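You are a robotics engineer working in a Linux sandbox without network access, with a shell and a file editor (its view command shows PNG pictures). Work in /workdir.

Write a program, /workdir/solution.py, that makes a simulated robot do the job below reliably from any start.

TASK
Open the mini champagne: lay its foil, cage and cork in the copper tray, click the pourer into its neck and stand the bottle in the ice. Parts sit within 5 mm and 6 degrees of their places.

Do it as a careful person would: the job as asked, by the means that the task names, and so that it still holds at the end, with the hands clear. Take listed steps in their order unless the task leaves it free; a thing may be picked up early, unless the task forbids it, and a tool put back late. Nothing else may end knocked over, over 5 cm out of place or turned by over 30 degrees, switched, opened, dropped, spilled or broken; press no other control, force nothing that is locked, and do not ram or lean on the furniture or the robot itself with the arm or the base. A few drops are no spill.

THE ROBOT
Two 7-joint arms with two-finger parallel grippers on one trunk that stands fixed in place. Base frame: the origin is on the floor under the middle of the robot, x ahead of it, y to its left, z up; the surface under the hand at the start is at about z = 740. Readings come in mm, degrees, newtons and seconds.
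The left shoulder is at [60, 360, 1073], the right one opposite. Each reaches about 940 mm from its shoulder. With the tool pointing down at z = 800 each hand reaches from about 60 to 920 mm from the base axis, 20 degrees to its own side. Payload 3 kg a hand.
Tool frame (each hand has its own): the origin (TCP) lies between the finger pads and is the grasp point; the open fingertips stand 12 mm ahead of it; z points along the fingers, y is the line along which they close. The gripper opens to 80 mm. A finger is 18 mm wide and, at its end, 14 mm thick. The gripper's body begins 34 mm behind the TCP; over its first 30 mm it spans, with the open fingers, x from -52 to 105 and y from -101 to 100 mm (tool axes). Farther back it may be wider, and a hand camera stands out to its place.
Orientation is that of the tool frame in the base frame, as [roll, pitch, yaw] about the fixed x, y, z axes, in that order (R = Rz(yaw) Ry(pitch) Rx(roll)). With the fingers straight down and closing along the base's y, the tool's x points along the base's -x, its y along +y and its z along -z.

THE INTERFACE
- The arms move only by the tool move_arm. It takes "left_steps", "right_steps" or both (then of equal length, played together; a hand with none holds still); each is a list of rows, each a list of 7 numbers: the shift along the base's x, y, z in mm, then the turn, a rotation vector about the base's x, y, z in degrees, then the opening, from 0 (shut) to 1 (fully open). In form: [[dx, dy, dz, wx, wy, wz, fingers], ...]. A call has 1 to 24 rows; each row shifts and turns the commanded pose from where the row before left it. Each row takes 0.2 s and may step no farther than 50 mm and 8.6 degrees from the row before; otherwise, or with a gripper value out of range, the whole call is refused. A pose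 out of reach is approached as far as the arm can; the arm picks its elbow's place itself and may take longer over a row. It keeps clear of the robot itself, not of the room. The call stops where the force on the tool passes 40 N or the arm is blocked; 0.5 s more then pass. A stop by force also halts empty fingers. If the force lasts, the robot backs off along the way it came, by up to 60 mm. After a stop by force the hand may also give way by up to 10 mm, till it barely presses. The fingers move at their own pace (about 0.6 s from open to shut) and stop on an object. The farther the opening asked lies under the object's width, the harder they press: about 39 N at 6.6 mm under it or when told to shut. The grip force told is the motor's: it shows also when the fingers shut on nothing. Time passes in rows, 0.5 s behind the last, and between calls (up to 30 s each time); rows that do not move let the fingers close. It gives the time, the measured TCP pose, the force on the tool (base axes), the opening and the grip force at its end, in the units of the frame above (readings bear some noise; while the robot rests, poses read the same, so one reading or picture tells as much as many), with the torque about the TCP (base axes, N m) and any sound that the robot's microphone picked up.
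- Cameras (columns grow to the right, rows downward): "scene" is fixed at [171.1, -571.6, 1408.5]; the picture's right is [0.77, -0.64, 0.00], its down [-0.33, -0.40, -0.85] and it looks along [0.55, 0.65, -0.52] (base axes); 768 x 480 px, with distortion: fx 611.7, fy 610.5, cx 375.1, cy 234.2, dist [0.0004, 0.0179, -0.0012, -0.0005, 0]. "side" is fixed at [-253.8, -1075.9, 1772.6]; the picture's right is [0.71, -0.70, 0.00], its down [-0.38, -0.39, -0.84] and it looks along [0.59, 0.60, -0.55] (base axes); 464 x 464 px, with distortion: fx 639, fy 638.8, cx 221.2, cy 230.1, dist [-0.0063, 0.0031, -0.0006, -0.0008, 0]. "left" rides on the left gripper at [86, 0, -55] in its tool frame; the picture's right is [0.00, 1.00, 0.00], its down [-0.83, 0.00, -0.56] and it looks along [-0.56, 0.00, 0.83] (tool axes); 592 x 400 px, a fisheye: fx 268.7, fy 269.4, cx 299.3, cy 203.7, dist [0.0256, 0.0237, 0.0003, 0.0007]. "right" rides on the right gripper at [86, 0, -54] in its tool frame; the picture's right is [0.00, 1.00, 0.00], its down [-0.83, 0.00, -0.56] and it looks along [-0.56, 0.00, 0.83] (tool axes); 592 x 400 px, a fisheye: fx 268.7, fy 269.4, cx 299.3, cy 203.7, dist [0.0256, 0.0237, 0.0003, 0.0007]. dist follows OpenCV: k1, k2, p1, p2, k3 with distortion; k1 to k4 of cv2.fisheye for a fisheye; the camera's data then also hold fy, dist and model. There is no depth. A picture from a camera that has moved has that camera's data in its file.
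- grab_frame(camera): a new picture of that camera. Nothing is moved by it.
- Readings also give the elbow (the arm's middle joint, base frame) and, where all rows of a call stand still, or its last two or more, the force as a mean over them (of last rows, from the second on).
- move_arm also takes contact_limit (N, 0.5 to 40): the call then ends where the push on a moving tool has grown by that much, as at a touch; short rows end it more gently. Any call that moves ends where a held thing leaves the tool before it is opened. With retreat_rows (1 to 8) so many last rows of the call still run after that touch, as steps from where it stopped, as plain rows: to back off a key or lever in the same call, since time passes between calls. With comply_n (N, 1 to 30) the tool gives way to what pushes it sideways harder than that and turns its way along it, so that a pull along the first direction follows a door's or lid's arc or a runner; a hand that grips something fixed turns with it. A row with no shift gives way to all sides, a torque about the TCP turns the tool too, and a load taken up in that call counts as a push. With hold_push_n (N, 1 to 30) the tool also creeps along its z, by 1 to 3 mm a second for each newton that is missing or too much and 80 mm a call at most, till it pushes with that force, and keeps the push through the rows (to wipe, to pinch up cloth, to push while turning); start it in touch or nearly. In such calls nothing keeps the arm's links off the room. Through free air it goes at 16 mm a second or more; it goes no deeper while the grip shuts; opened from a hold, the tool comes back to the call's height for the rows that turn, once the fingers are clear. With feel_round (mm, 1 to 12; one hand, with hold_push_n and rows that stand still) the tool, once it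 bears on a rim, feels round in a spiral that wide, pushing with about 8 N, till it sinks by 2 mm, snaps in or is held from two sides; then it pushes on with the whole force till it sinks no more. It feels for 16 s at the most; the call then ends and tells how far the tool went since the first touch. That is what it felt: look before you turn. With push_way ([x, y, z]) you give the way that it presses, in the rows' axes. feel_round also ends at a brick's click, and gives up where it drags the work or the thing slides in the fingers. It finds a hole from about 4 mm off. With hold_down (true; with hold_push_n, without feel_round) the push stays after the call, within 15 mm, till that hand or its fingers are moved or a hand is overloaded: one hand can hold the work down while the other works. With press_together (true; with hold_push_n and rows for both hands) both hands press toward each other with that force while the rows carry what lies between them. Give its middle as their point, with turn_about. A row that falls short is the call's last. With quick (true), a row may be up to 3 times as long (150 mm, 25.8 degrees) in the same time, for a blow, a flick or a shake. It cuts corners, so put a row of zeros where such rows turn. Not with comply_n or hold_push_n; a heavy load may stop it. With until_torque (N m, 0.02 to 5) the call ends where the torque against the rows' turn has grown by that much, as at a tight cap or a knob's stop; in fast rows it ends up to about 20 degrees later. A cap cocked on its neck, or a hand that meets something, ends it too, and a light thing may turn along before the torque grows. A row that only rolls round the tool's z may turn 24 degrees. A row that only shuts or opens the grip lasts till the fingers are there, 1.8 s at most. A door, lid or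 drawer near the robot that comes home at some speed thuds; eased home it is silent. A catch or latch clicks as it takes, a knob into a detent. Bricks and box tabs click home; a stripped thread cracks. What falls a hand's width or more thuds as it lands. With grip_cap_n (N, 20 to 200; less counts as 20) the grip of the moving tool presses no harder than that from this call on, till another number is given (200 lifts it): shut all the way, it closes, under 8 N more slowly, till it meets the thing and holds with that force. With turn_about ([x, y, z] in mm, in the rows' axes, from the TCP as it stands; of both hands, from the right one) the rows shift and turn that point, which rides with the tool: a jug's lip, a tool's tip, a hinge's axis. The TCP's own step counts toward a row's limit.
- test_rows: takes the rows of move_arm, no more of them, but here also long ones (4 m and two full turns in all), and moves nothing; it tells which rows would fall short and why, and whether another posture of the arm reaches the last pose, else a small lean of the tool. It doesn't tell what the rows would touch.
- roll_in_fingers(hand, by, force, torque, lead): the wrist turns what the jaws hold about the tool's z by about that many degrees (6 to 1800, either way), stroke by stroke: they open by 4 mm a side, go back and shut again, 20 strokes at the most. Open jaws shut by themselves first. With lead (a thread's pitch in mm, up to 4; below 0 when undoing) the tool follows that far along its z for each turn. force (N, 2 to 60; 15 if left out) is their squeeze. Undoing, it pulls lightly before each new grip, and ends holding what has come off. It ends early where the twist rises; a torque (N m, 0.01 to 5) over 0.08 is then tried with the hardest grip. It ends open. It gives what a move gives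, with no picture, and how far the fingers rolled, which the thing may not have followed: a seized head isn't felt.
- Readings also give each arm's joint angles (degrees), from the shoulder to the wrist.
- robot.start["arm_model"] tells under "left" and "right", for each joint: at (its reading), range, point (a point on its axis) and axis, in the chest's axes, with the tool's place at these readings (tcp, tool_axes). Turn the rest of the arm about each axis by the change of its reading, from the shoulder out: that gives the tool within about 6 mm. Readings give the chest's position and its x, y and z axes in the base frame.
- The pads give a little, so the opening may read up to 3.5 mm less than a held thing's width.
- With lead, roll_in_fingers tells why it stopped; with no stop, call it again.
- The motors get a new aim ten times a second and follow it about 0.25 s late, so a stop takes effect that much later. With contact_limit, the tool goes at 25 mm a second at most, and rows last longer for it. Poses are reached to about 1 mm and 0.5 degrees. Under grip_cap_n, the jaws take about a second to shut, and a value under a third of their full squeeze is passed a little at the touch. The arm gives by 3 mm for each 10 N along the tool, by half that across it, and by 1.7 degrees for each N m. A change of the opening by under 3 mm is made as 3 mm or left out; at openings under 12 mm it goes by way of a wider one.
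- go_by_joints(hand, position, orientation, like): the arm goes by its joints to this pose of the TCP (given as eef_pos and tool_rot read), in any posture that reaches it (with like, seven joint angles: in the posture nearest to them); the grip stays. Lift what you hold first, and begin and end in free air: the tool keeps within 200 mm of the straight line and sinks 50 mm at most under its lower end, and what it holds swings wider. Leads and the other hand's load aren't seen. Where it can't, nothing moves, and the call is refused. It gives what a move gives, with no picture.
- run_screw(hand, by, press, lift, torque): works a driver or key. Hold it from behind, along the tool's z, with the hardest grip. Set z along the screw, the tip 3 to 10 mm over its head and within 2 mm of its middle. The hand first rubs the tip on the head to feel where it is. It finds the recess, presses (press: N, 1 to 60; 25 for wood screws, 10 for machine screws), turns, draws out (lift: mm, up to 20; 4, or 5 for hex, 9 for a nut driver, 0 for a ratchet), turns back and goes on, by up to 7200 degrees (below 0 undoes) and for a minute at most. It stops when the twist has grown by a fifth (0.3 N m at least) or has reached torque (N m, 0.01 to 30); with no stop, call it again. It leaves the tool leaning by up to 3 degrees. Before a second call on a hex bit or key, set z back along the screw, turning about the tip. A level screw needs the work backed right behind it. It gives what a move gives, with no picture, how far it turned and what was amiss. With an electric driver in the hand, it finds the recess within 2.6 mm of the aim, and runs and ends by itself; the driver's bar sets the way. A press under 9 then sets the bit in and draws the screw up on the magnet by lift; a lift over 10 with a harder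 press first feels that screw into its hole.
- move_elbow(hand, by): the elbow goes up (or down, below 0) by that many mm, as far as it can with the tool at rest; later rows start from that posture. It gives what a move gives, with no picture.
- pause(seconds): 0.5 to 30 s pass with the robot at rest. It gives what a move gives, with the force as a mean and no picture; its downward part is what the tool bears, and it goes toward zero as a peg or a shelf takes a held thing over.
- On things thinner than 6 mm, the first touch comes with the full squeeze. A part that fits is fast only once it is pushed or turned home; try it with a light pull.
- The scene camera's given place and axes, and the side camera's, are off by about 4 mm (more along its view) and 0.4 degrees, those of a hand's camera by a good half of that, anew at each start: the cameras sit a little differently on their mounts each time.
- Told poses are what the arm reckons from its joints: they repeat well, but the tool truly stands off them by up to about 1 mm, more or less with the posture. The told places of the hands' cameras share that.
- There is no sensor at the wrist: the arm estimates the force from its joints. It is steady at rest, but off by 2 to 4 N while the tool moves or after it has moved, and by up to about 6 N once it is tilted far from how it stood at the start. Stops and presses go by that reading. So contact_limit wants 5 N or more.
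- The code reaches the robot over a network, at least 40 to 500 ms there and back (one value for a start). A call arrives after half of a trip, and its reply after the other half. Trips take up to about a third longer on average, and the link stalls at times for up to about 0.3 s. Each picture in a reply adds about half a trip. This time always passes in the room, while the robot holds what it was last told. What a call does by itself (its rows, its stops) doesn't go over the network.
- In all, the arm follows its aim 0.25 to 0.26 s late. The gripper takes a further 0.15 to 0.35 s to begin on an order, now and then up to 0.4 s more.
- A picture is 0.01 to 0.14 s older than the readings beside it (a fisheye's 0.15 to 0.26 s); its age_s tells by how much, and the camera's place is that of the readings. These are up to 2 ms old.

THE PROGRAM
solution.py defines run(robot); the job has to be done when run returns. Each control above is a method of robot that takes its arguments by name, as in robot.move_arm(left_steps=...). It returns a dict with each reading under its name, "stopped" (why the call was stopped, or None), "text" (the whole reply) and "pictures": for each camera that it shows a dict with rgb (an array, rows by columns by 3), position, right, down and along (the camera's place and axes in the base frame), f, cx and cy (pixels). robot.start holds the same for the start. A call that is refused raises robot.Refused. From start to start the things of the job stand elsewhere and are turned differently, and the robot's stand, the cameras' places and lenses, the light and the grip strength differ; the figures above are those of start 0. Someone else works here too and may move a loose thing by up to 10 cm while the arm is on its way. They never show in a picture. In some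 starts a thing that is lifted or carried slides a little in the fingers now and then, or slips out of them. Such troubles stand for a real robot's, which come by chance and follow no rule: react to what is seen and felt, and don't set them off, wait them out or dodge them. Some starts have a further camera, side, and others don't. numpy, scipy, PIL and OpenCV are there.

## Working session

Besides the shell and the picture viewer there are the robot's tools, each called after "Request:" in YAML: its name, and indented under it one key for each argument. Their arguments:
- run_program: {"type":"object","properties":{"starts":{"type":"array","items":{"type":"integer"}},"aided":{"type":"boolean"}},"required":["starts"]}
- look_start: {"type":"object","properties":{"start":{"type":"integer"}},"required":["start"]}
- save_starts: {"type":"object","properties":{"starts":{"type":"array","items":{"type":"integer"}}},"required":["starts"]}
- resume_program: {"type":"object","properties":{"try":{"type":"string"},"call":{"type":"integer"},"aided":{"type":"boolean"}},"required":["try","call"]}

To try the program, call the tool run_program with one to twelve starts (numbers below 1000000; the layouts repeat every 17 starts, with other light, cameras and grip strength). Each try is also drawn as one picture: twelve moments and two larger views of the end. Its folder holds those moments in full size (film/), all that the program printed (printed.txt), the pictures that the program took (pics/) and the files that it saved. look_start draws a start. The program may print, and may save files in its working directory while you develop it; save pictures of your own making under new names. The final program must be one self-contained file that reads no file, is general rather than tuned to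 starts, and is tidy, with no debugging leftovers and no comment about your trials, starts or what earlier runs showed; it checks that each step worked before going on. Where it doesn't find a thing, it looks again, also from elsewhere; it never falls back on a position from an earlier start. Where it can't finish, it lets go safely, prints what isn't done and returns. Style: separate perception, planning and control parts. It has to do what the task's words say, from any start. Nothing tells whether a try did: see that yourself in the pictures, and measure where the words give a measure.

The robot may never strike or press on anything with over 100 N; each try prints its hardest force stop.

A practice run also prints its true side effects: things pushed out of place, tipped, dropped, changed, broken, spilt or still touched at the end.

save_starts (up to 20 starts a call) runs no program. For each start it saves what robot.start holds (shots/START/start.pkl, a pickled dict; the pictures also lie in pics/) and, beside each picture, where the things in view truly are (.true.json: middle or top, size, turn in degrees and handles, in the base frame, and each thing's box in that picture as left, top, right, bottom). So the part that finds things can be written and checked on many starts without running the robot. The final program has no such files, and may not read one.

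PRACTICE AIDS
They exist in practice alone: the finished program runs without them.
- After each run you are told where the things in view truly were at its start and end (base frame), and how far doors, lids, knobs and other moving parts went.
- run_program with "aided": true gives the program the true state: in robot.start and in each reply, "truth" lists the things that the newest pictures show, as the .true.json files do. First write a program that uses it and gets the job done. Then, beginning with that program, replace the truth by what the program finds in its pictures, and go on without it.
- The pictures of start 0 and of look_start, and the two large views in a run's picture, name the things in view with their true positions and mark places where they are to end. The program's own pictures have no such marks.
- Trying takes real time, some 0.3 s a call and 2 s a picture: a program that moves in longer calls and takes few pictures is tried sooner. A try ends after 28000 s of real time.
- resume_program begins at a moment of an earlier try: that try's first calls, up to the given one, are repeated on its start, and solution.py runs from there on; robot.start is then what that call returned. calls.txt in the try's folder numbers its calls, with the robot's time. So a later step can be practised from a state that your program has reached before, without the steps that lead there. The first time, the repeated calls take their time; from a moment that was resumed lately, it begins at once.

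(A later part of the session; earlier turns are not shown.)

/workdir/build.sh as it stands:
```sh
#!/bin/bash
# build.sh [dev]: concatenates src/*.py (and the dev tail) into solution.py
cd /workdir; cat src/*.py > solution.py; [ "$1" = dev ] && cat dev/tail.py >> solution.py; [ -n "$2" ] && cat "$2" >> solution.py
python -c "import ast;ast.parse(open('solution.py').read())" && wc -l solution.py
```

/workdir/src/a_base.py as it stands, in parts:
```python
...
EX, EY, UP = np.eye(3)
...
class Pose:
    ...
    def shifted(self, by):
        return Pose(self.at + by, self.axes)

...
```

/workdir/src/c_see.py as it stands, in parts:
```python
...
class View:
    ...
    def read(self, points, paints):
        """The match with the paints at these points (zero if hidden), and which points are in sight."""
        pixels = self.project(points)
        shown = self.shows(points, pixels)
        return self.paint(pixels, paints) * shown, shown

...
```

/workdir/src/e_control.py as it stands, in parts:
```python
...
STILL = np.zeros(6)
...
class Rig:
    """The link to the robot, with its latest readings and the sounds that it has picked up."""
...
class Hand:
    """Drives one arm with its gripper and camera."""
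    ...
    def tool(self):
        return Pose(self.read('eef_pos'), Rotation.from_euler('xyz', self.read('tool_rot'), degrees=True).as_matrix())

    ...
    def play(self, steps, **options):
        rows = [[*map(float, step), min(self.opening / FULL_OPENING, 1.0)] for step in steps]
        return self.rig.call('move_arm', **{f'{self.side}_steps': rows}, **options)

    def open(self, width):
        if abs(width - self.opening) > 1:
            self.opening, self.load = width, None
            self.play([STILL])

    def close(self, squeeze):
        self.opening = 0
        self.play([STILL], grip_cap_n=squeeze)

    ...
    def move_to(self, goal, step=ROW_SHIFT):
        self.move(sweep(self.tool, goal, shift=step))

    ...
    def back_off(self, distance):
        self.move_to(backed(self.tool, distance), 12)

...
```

View /workdir/view/a.png

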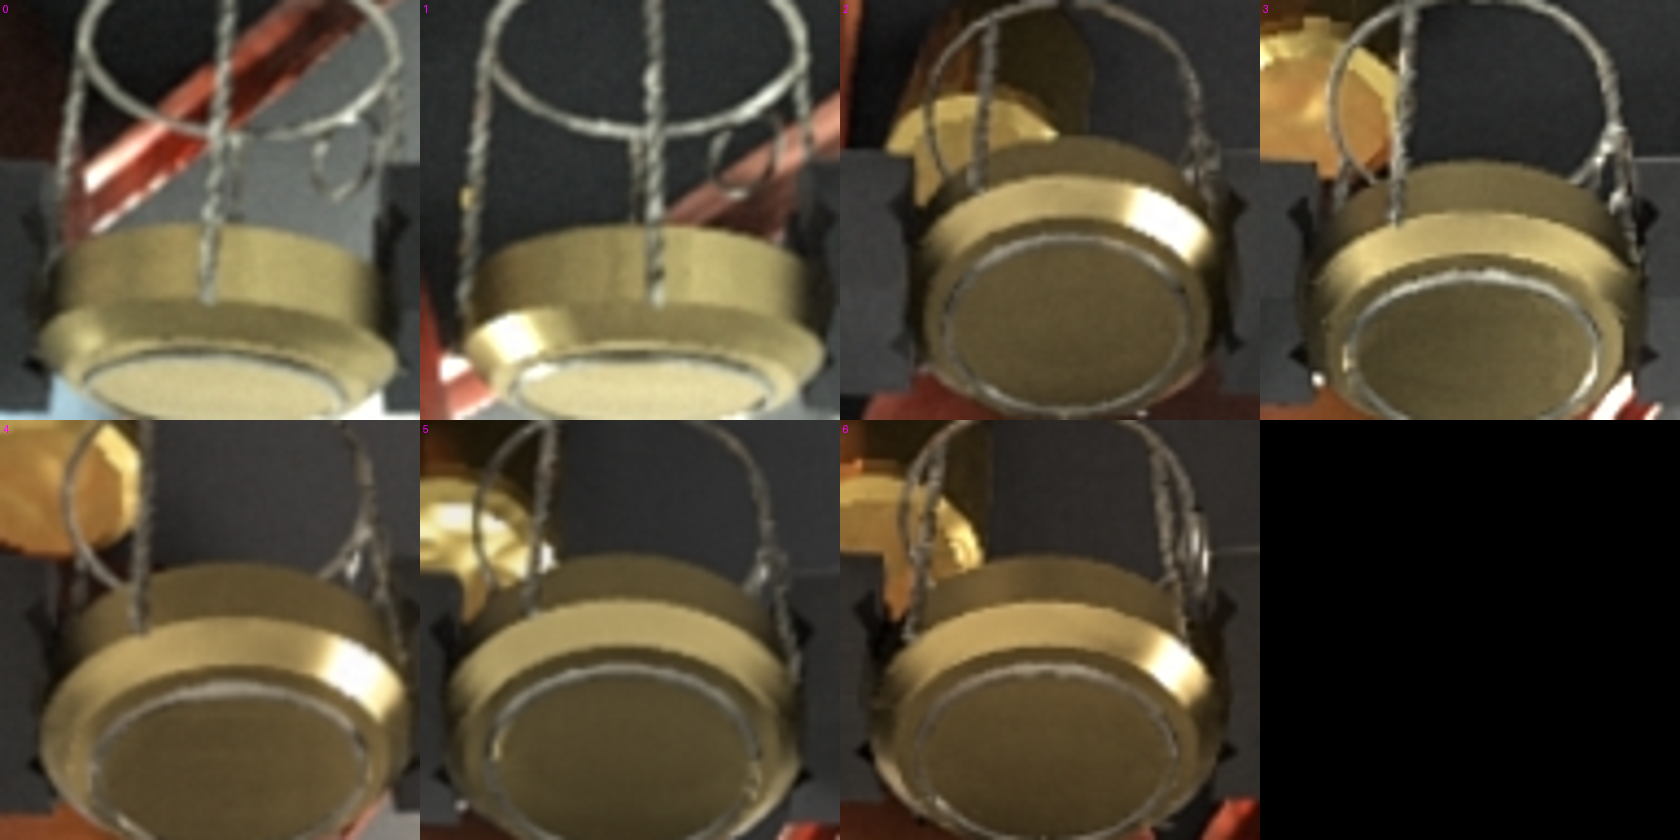

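```bash
cd /workdir/dev; cat > y4.py <<'EOF'

def run(robot):
    np.set_printoptions(precision=1, suppress=True, linewidth=200)
    rig=Rig(robot); h=Hand(rig,'right'); l=Hand(rig,'left')
    if h.tool.at[2]>900:
        h.opening=0; h.open(42); h.move_to(h.tool.shifted(UP*(946-h.tool.at[2]))); h.close(200)
        z0=h.tool.at[2]; l0=l.tool.at[2]
        print('F0',z0,h.width,h.read('force'),l.read('force'))
        for i in range(22):
            r=h.play([[0,0,2,0,0,0]]+[STILL]*2); print(2*i+2,f"{h.tool.at[2]-z0:.1f} L {l.tool.at[2]-l0:.1f}",h.read('force')[2],l.read('force')[2],h.width,r,rig.sounds,end=' | ')
            if r or rig.sounds: break
        return
    def where(t):
        r=robot.grab_frame(camera='right'); c=[x for x in r['truth'] if x['name']=='wire cage'][0]; print(t,h.tool.at,h.read('force'),h.width,c['centre'],c['yaw'],c['tilt'])
    where('start'); a=h.tool
    h.back_off(-49); where('down'); h.back_off(20); where('up'); h.back_off(-20)
    h.move_to(h.tool.shifted(-2*UP)); where('pressed'); h.back_off(22); where('up'); h.back_off(-20)
    h.close(20); where('closed'); h.open(47); where('open'); h.back_off(20); where('up'); h.back_off(-20)
    h.move_to(h.tool.shifted(-4*UP)); where('pressed4'); h.back_off(24); where('up')
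EOF
cd ..; ./build.sh x dev/y4.py
```

```text
2060 solution.py
```

Request:
resume_program:
  try: "031_start1"
  call: 75
  aided: true

```text
start 1: the program ran to its end; ended at 174 s after 8 calls; force stops 0; side effects: mini is still touched; mini cork is still touched; picture: runs/033_start1/film.png
truly, at the start (base frame, mm): chiller tray middle [824.0, -166.0, 788.0], turned -68.0 degrees; mini champagne bottle middle [768.0, 147.0, 835.0], turned 167.0 degrees; gold foil middle [768.0, 147.0, 932.0], turned 167.0 degrees; copper pourer middle [635.0, -90.0, 777.0], turned -90.0 degrees
truly, at the end (base frame, mm): chiller tray middle [824.0, -166.0, 788.0], turned -68.0 degrees; mini champagne bottle middle [629.0, 73.0, 835.0], turned 157.0 degrees; gold foil middle [872.0, -191.0, 765.0], turned 119.0 degrees; wire cage middle [881.0, -244.0, 761.0], turned -73.0 degrees; small cork middle [629.0, 72.0, 942.0], turned 157.0 degrees; copper pourer middle [635.0, -90.0, 777.0], turned -90.0 degrees
F0 945.8 24.2 [-2.4  2.1  0.3] [1.9 0.3 2.5]
2 0.9 L 0.5 -4.5 4.9 24.2 None  | 4 2.2 L 1.8 -7.5 7.9 24.2 None  | 6 3.4 L 3.0 -10.8 11.4 24.2 None  | 8 4.8 L 4.4 -13.7 13.3 24.2 None  | 10 10.8 L -0.1 1.3 2.5 24.2 None heard: pop |
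```

Request:
resume_program:
  try: "031_start7"
  call: 101
  aided: true

```text
start 7: the program ran to its end; ended at 232 s after 22 calls; force stops 0; side effects: mini is still touched; mini cage is still touched; picture: runs/034_start7/film.png
truly, at the start (base frame, mm): chiller tray middle [873.0, -170.0, 788.0], turned 61.0 degrees; mini champagne bottle middle [709.0, 62.0, 835.0], turned -32.0 degrees; gold foil middle [709.0, 62.0, 932.0], turned -32.0 degrees; copper pourer middle [685.0, -140.0, 777.0], turned -90.0 degrees
truly, at the end (base frame, mm): chiller tray middle [836.0, -179.0, 788.0], turned 82.0 degrees; mini champagne bottle middle [668.0, 41.0, 836.0], turned -41.0 degrees; gold foil middle [807.0, -133.0, 765.0], turned -49.0 degrees; wire cage middle [824.0, -76.0, 785.0], turned 78.0 degrees; small cork middle [668.0, 43.0, 932.0], turned -41.0 degrees; copper pourer middle [685.0, -140.0, 777.0], turned -90.0 degrees; bottle leaflet middle [1174.0, -164.0, 873.0], turned -104.0 degrees
start [813.3 -80.5 822.6] [ 0.  -0.2 -1.1] 47.2 [821.0, -74.0, 813.0] 78.0 10
down [820.8 -83.7 773.8] [-1.1 -0.2  0.4] 47.2 [829.0, -77.0, 764.0] 78.0 10
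up [817.2 -82.6 793.8] [ 0.5 -0.7 -1.7] 47.2 [825.0, -76.0, 784.0] 78.0 10
pressed [821.6 -83.  772.9] [0.  0.4 1.6] 47.5 [830.0, -77.0, 763.0] 78.0 9
up [817.8 -82.  793.5] [-0.3 -0.1 -0.6] 47.2 [826.0, -76.0, 784.0] 78.0 9
closed [820.6 -83.  773.9] [0.6 0.6 0. ] 29.8 [821.0, -82.0, 763.0] 78.0 9
open [820.6 -83.  773.7] [0.4 0.7 0. ] 46.8 [829.0, -77.0, 764.0] 78.0 9
up [817.8 -82.5 794.2] [-0.9 -0.1 -0.7] 46.8 [826.0, -76.0, 785.0] 78.0 9
pressed4 [821.2 -82.5 772.4] [0.3 0.  2.5] 46.8 [829.0, -77.0, 763.0] 78.0 8
up [816.6 -81.8 794.1] [ 0.4 -0.7 -0.7] 46.8 [824.0, -76.0, 785.0] 78.0 8
```

Request:
resume_program:
  try: "031_start13"
  call: 104
  aided: true

```text
start 13: the program ran to its end; ended at 235 s after 9 calls; force stops 0; side effects: mini is still touched; mini cork is still touched; picture: runs/035_start13/film.png
truly, at the start (base frame, mm): chiller tray middle [821.0, -152.0, 788.0], turned 88.0 degrees; mini champagne bottle middle [774.0, 129.0, 835.0], turned -166.0 degrees; gold foil middle [774.0, 129.0, 932.0], turned -166.0 degrees; copper pourer middle [685.0, -90.0, 777.0], turned -90.0 degrees
truly, at the end (base frame, mm): chiller tray middle [799.0, -192.0, 788.0], turned 88.0 degrees; mini champagne bottle middle [669.0, 62.0, 835.0], turned -172.0 degrees; gold foil middle [765.0, -152.0, 765.0], turned 178.0 degrees; wire cage middle [776.0, -97.0, 761.0], turned 87.0 degrees; small cork middle [669.0, 64.0, 944.0], turned -171.0 degrees; copper pourer middle [685.0, -90.0, 777.0], turned -90.0 degrees; bottle leaflet middle [1069.0, -42.0, 873.0], turned -97.0 degrees
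F0 946.5 24.1 [1.  0.6 0. ] [ 2.3  0.7 -4.8]
2 0.9 L 0.9 -4.6 -1.1 24.1 None  | 4 1.8 L 1.8 -8.3 2.3 24.1 None  | 6 3.4 L 3.5 -12.5 5.4 24.1 None  | 8 4.5 L 4.6 -15.0 7.4 24.1 None  | 10 5.7 L 5.9 -18.6 10.9 24.1 None  | 12 12.6 L -0.4 -1.4 -0.8 24.1 None heard: pop |
```

```bash
cd /workdir && wc -l src/* && cat build.sh && cat src/a_base.py src/b_kit.py
```

```text
   126 src/a_base.py
   183 src/b_kit.py
   580 src/c_see.py
   650 src/d_plan.py
   172 src/e_control.py
   330 src/f_job.py
  2041 total
#!/bin/bash
# build.sh [dev]: concatenates src/*.py (and the dev tail) into solution.py
cd /workdir; cat src/*.py > solution.py; [ "$1" = dev ] && cat dev/tail.py >> solution.py; [ -n "$2" ] && cat "$2" >> solution.py
python -c "import ast;ast.parse(open('solution.py').read())" && wc -l solution.py
"""Opens a mini champagne: foil, cage and cork go to their places in the tray, the pourer is
clicked into the neck, and the bottle is stood in the ice.

Lengths are in mm, angles in degrees, forces in newtons; places are in the robot's base frame.
"""
from collections import Counter
from contextlib import suppress
from copy import copy
from dataclasses import dataclass, replace
from functools import cache
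from itertools import islice, product

import cv2
import numpy as np
from scipy.ndimage import binary_closing, binary_fill_holes, distance_transform_edt, gaussian_filter1d
from scipy.spatial.transform import Rotation

# ======================================================================================
# Geometry
# ======================================================================================

EX, EY, UP = np.eye(3)


def unit(v):
    return v / np.maximum(np.linalg.norm(v, axis=-1, keepdims=True), 1e-9)


def wrap(angle):
    return (angle + 180) % 360 - 180


def turn(vector):
    """Rotation matrices of rotation vectors."""
    vector = np.asarray(vector, float)
    flat = Rotation.from_rotvec(vector.reshape(-1, 3), degrees=True).as_matrix()
    return flat.reshape(vector.shape + (3,))


def turn_of(matrix):
    """Rotation vectors of rotation matrices."""
    return Rotation.from_matrix(matrix.reshape(-1, 3, 3)).as_rotvec(degrees=True).reshape(matrix.shape[:-1])


def about(axis, angle):
    return turn(np.multiply.outer(angle, axis))


def bearing(v):
    return np.degrees(np.arctan2(v[..., 1], v[..., 0]))


def towards(angle):
    return about(UP, angle)[..., 0]


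def angle_between(a, b):
    return np.degrees(np.arccos(np.clip(np.sum(a * b, -1), -1, 1)))


def level_distance(a, b):
    return np.linalg.norm((np.asarray(a) - b)[..., :2], axis=-1)


def lattice(*axes):
    """All combinations of the values given for each axis, one to a row."""
    return np.stack(np.meshgrid(*axes, indexing='ij'), -1).reshape(-1, len(axes)).astype(float)


class Pose:
    """A place with axes (the columns of `axes`), or a stack of them."""

    def __init__(self, at=(0, 0, 0), axes=np.eye(3)):
        at, axes = np.asarray(at, float), np.asarray(axes, float)
        stack = np.broadcast_shapes(at.shape[:-1], axes.shape[:-2])
        self.at = np.broadcast_to(at, stack + (3,))
        self.axes = np.broadcast_to(axes, stack + (3, 3))

    def __getitem__(self, index):
        return Pose(self.at[index], self.axes[index])

    def __len__(self):
        return len(self.at)

    def __matmul__(self, other):
        return Pose(self.at + (self.axes @ other.at[..., None])[..., 0], self.axes @ other.axes)

    def inverse(self):
        back = np.swapaxes(self.axes, -1, -2)
        return Pose(-(back @ self.at[..., None])[..., 0], back)

    def shifted(self, by):
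        return Pose(self.at + by, self.axes)

    def place(self, points):
        """Rows of local points in the outer frame."""
        return points @ np.swapaxes(self.axes, -1, -2) + self.at[..., None, :]

    def local(self, points):
        """Outer points in this (single) pose's frame."""
        return (points - self.at) @ self.axes

    def step_to(self, goal):
        """The shift and the rotation vector that lead to `goal`."""
        return goal.at - self.at, turn_of(goal.axes @ np.swapaxes(self.axes, -1, -2))

    def near(self, other, shift, angle):
        return all(np.linalg.norm(step) < limit for step, limit in zip(self.step_to(other), (shift, angle)))

    def flat(self):
        return Pose(self.at.reshape(-1, 3), self.axes.reshape(-1, 3, 3))

    @property
    def z(self):
        return self.axes[..., 2]

    @property
    def yaw(self):
        return bearing(self.axes[..., 0])


def join(poses):
    """One stack of all these poses and stacks."""
    stacks = [pose.flat() for pose in poses]
    return Pose(np.concatenate([s.at for s in stacks]), np.concatenate([s.axes for s in stacks]))

# ======================================================================================
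# Shapes of the kit and of the hand
# ======================================================================================

TABLE = 740.0


class Solid:
    """A slab with rounded corners: a box, cylinder, ring or ball, as its measures say."""

    def __init__(self, pose, half, corner=0.0, wall=0.0, pad=0.0):
        self.pose, self.half, self.corner, self.wall, self.pad = pose, np.asarray(half, float), corner, wall, pad

    def moved(self, pose):
        return Solid(pose @ self.pose, self.half, self.corner, self.wall, self.pad)

    def bounds(self):
        extent = np.abs(self.pose.axes) @ self.half + self.pad
        return self.pose.at - extent, self.pose.at + extent

    def distance(self, points):
        out = np.abs(self.pose.local(points)) - self.half
        x, y, z = out[..., 0] + self.corner, out[..., 1] + self.corner, out[..., 2]
        side = np.hypot(np.maximum(x, 0), np.maximum(y, 0)) + np.minimum(np.maximum(x, y), 0) - self.corner
        if self.wall:
            side = np.maximum(side, -side - self.wall)
        return np.hypot(np.maximum(side, 0), np.maximum(z, 0)) + np.minimum(np.maximum(side, z), 0) - self.pad

    def entry(self, eye, rays):
        """How far each ray from `eye` goes before it meets the solid's outer surface."""
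        eye, rays, half = self.pose.local(eye), rays @ self.pose.axes + 1e-9, self.half + self.pad
        ends = np.stack([(-half - eye) / rays, (half - eye) / rays])
        near, far = ends.min(0).max(-1), ends.max(0).min(-1)
        if self.corner + self.pad == half[0]:
            curved = np.array([1, 1, self.pad > 0])
            a, b = (rays * rays) @ curved, (rays * eye) @ curved
            root = np.sqrt(np.maximum(b * b - a * ((eye * eye) @ curved - half[0] ** 2), 0))
            near, far = np.maximum(near, (-b - root) / a), np.minimum(far, (-b + root) / a)
        return np.where((near < far) & (near > 0), near, np.inf)

    def skin(self, spacing):
        """Points on the surface of a box or cylinder."""
        points = lattice(*[np.linspace(-h, h, int(np.ceil(2 * h / spacing)) + 1) for h in self.half])
        points = points[np.any(np.abs(points) > self.half - 1e-6, axis=1)]
        if self.corner:
            points[:, :2] *= (self.corner / np.maximum(level_distance(points, 0), self.corner))[:, None]
        return self.pose.place(points)


def box(low, high):
    low, high = np.array(low, float), np.array(high, float)
    return Solid(Pose((low + high) / 2), (high - low) / 2)


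def drum(radius, low, high, wall=0.0, x=0.0):
    return Solid(Pose((x, 0, (low + high) / 2)), (radius, radius, (high - low) / 2), radius, wall)


def ball(centre, radius):
    return Solid(Pose(centre), (0, 0, 0), pad=radius)


class Round:
    """A turned shape. Its profile runs from the foot up: (height, radius, paint from there on).

    `tilts` are the angles of its axis off the vertical at which it can lie on its side.
    """

    def __init__(self, name, profile, tilts=(90,)):
        self.name, self.tilts = name, tilts
        self.heights, self.radii = np.array([row[:2] for row in profile], float).T
        self.paints = [row[2] for row in profile]
        self.length, self.radius = self.heights[-1], self.radii.max()
        bands = zip(self.heights, self.heights[1:], self.radii, self.radii[1:])
        self.solids = [drum(max(r0, r1), h0, h1) for h0, h1, r0, r1 in bands if h1 > h0]

    def radius_at(self, height):
        return np.interp(height, self.heights, self.radii)

    def middle(self, pose):
        return pose.at + pose.z * self.length / 2

    def rise(self, axis):
        """How high the foot's centre is when the shape rests with its axis along `axis`."""
        up = np.asarray(axis)[..., 2:]
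        return np.max(self.radii * np.sqrt(np.maximum(1 - up * up, 0)) - self.heights * up, axis=-1)

    def resting(self, middle, axes, ground):
        """The pose with these axes and its middle over `middle` that rests on the ground."""
        at = middle - axes[..., 2] * self.length / 2
        return Pose(at * (1, 1, 0) + np.multiply.outer(ground + self.rise(axes[..., 2]), UP), axes)


BOTTLE = Round('bottle', [(0, 28, 'glass'), (95, 28, 'glass'), (105, 26.5, 'glass'), (122, 21.5, 'dark'),
                          (132, 18.5, 'gold'), (150, 15, 'gold'), (173, 13, 'glass'), (181, 13.5, 'glass'),
                          (186, 13.5, 'glass'), (190, 12.5, 'glass')])
FOIL = Round('foil', [(0, 17.7, 'red'), (3, 17.7, 'foil'), (40, 17.7, 'foil'), (42.5, 15.5, 'foil')])
CAGE = Round('cage', [(0, 15.5, None), (26, 14.8, 'gold'), (31.5, 14.8, 'gold'), (35, 11.8, 'gold')])
CORK = Round('cork', [(0, 8.7, 'cork'), (16, 8.7, 'cork'), (16, 11, 'cork'), (18, 12.4, 'cork'), (25, 13, 'cork'),
                      (31.5, 12.4, 'cork'), (34, 10.4, 'cork')], tilts=(76, 90))
POURER = Round('pourer', [(0, 8.2, 'dark'), (18, 8.2, 'dark'), (18, 13.5, 'copper'), (35, 13.5, 'copper'),
                          (40, 7.5, 'copper'), (57, 6.5, 'copper'), (68, 8, 'copper')])
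STAND = Round('stand', [(0, 22, 'cork'), (21, 22, 'cork')])


class Tray:
    """The tray with its ice bucket; x runs from the bucket to the flat part."""
    name = 'tray'
    half, corner, rim, floor = np.array([130.0, 75.0]), 21.0, 20.0, 4.0
    bucket_x, bucket_radius, bucket_top = -55.0, 62.5, 96.0
    ice, well_radius, well_floor = 88.0, 30.0, 16.0
    weight_centre, bearing_radius = np.array([-28.0, 0, 0]), 85.0
    solids = [Solid(Pose((0, 0, rim / 2)), (*half, rim / 2), corner, wall=8),
              Solid(Pose((0, 0, 0)), (*half, floor / 2), corner),
              drum(bucket_radius, 0, bucket_top, wall=bucket_radius - well_radius, x=bucket_x)]


class Leaflet:
    """The board with the instructions; it leans back, towards its +y, from its lower edge."""
    name = 'leaflet'
    half_width, slope = 210.0, about(EX, -30) @ UP
    solids = [Solid(Pose(153 * slope + 6 * EY, about(EX, -30)), (half_width, 8, 153)), box((-half_width, 0, 0), (half_width, 193, 12))]


TRAY, LEAFLET = Tray(), Leaflet()
PARTS = FOIL, CAGE, CORK
HEAD_DOWN = about(EX, 180)

# How high each part sits on its base, and where the leaflet puts each thing in the tray.
SEATS = {(FOIL, BOTTLE): 170, (CAGE, BOTTLE): 175, (CORK, BOTTLE): 174, (POURER, BOTTLE): 172, (POURER, STAND): 3}
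IN_TRAY = {FOIL: Pose((40, 35, TRAY.floor)), CAGE: Pose((95, 25, TRAY.floor)),
           CORK: Pose((65, -35, TRAY.floor + CORK.length), HEAD_DOWN),
           BOTTLE: Pose((TRAY.bucket_x, 0, TRAY.well_floor))}

LABEL_BEARING, LABEL_SPAN, LABEL_HEIGHTS = -90.0, 150.0, (32, 44, 56, 68)


@cache
def dressed(base, parts):
    """The outer shape of a thing with these parts on it."""
    if not parts:
        return base
    layers = [(base, 0)] + [(part, SEATS[part, base]) for part in parts]
    bands = [(h0 + seat, h1 + seat, r0, r1, paint) for shape, seat in layers
             for h0, h1, r0, r1, paint in zip(shape.heights, shape.heights[1:], shape.radii, shape.radii[1:], shape.paints)
             if h1 > h0 and paint]
    levels, profile = np.unique([band[:2] for band in bands]), []
    for span in zip(levels, levels[1:]):
        radii, paint = max(((np.interp(span, band[:2], band[2:4]), band[4]) for band in bands if band[0] < np.mean(span) < band[1]),
                           key=lambda layer: layer[0].sum())
        if profile and abs(profile[-1][1] - radii[0]) < 0.01:
            profile.pop()
        elif profile and profile[-1][1] < radii[0]:
            profile[-1] = (*profile[-1][:2], paint)
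        profile += [(span[0], radii[0], paint), (span[1], radii[1], paint)]
    return Round(base.name, profile)


FULL_OPENING = 80.0
CAMERA = Pose((86, 0, -55), about(EY, -34))
HAND_BODY = [box((-17, -101, -52), (17, 101, -34)), box((-25, -101, -72), (25, 101, -52)),
             box((-32, -101, -110), (32, 101, -72)), box((-28, -95, -150), (28, 95, -110)),
             box((-52, -16, -81), (-25, 16, -45)), drum(44, -207, -108),
             Solid(Pose((91, 0, -67), CAMERA.axes), (14, 13, 14)),
             Solid(Pose((55, 0, -85), about(EY, -24)), (28, 5, 5))]


def fingers(width):
    return [box(*np.sort([(-9, side * (width / 2 + gap), z0), (9, side * (width / 2 + thick), z1)], axis=0))
            for side in (1, -1) for gap, thick, z0, z1 in ((0, 15, -12, 12), (6, 26, -34, -12))]


def hand_solids(tool, width):
    return [solid.moved(tool) for solid in HAND_BODY + fingers(width)]


def hand_frame(heading, tilt):
    """Tool axes that point down, tilted about the closing line towards `heading`.

    The camera is on the side away from `heading`: underneath for a positive tilt.
    """
    return about(UP, heading) @ about(EY, -np.asarray(tilt, float)) @ np.diag([-1.0, 1.0, -1.0])
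```

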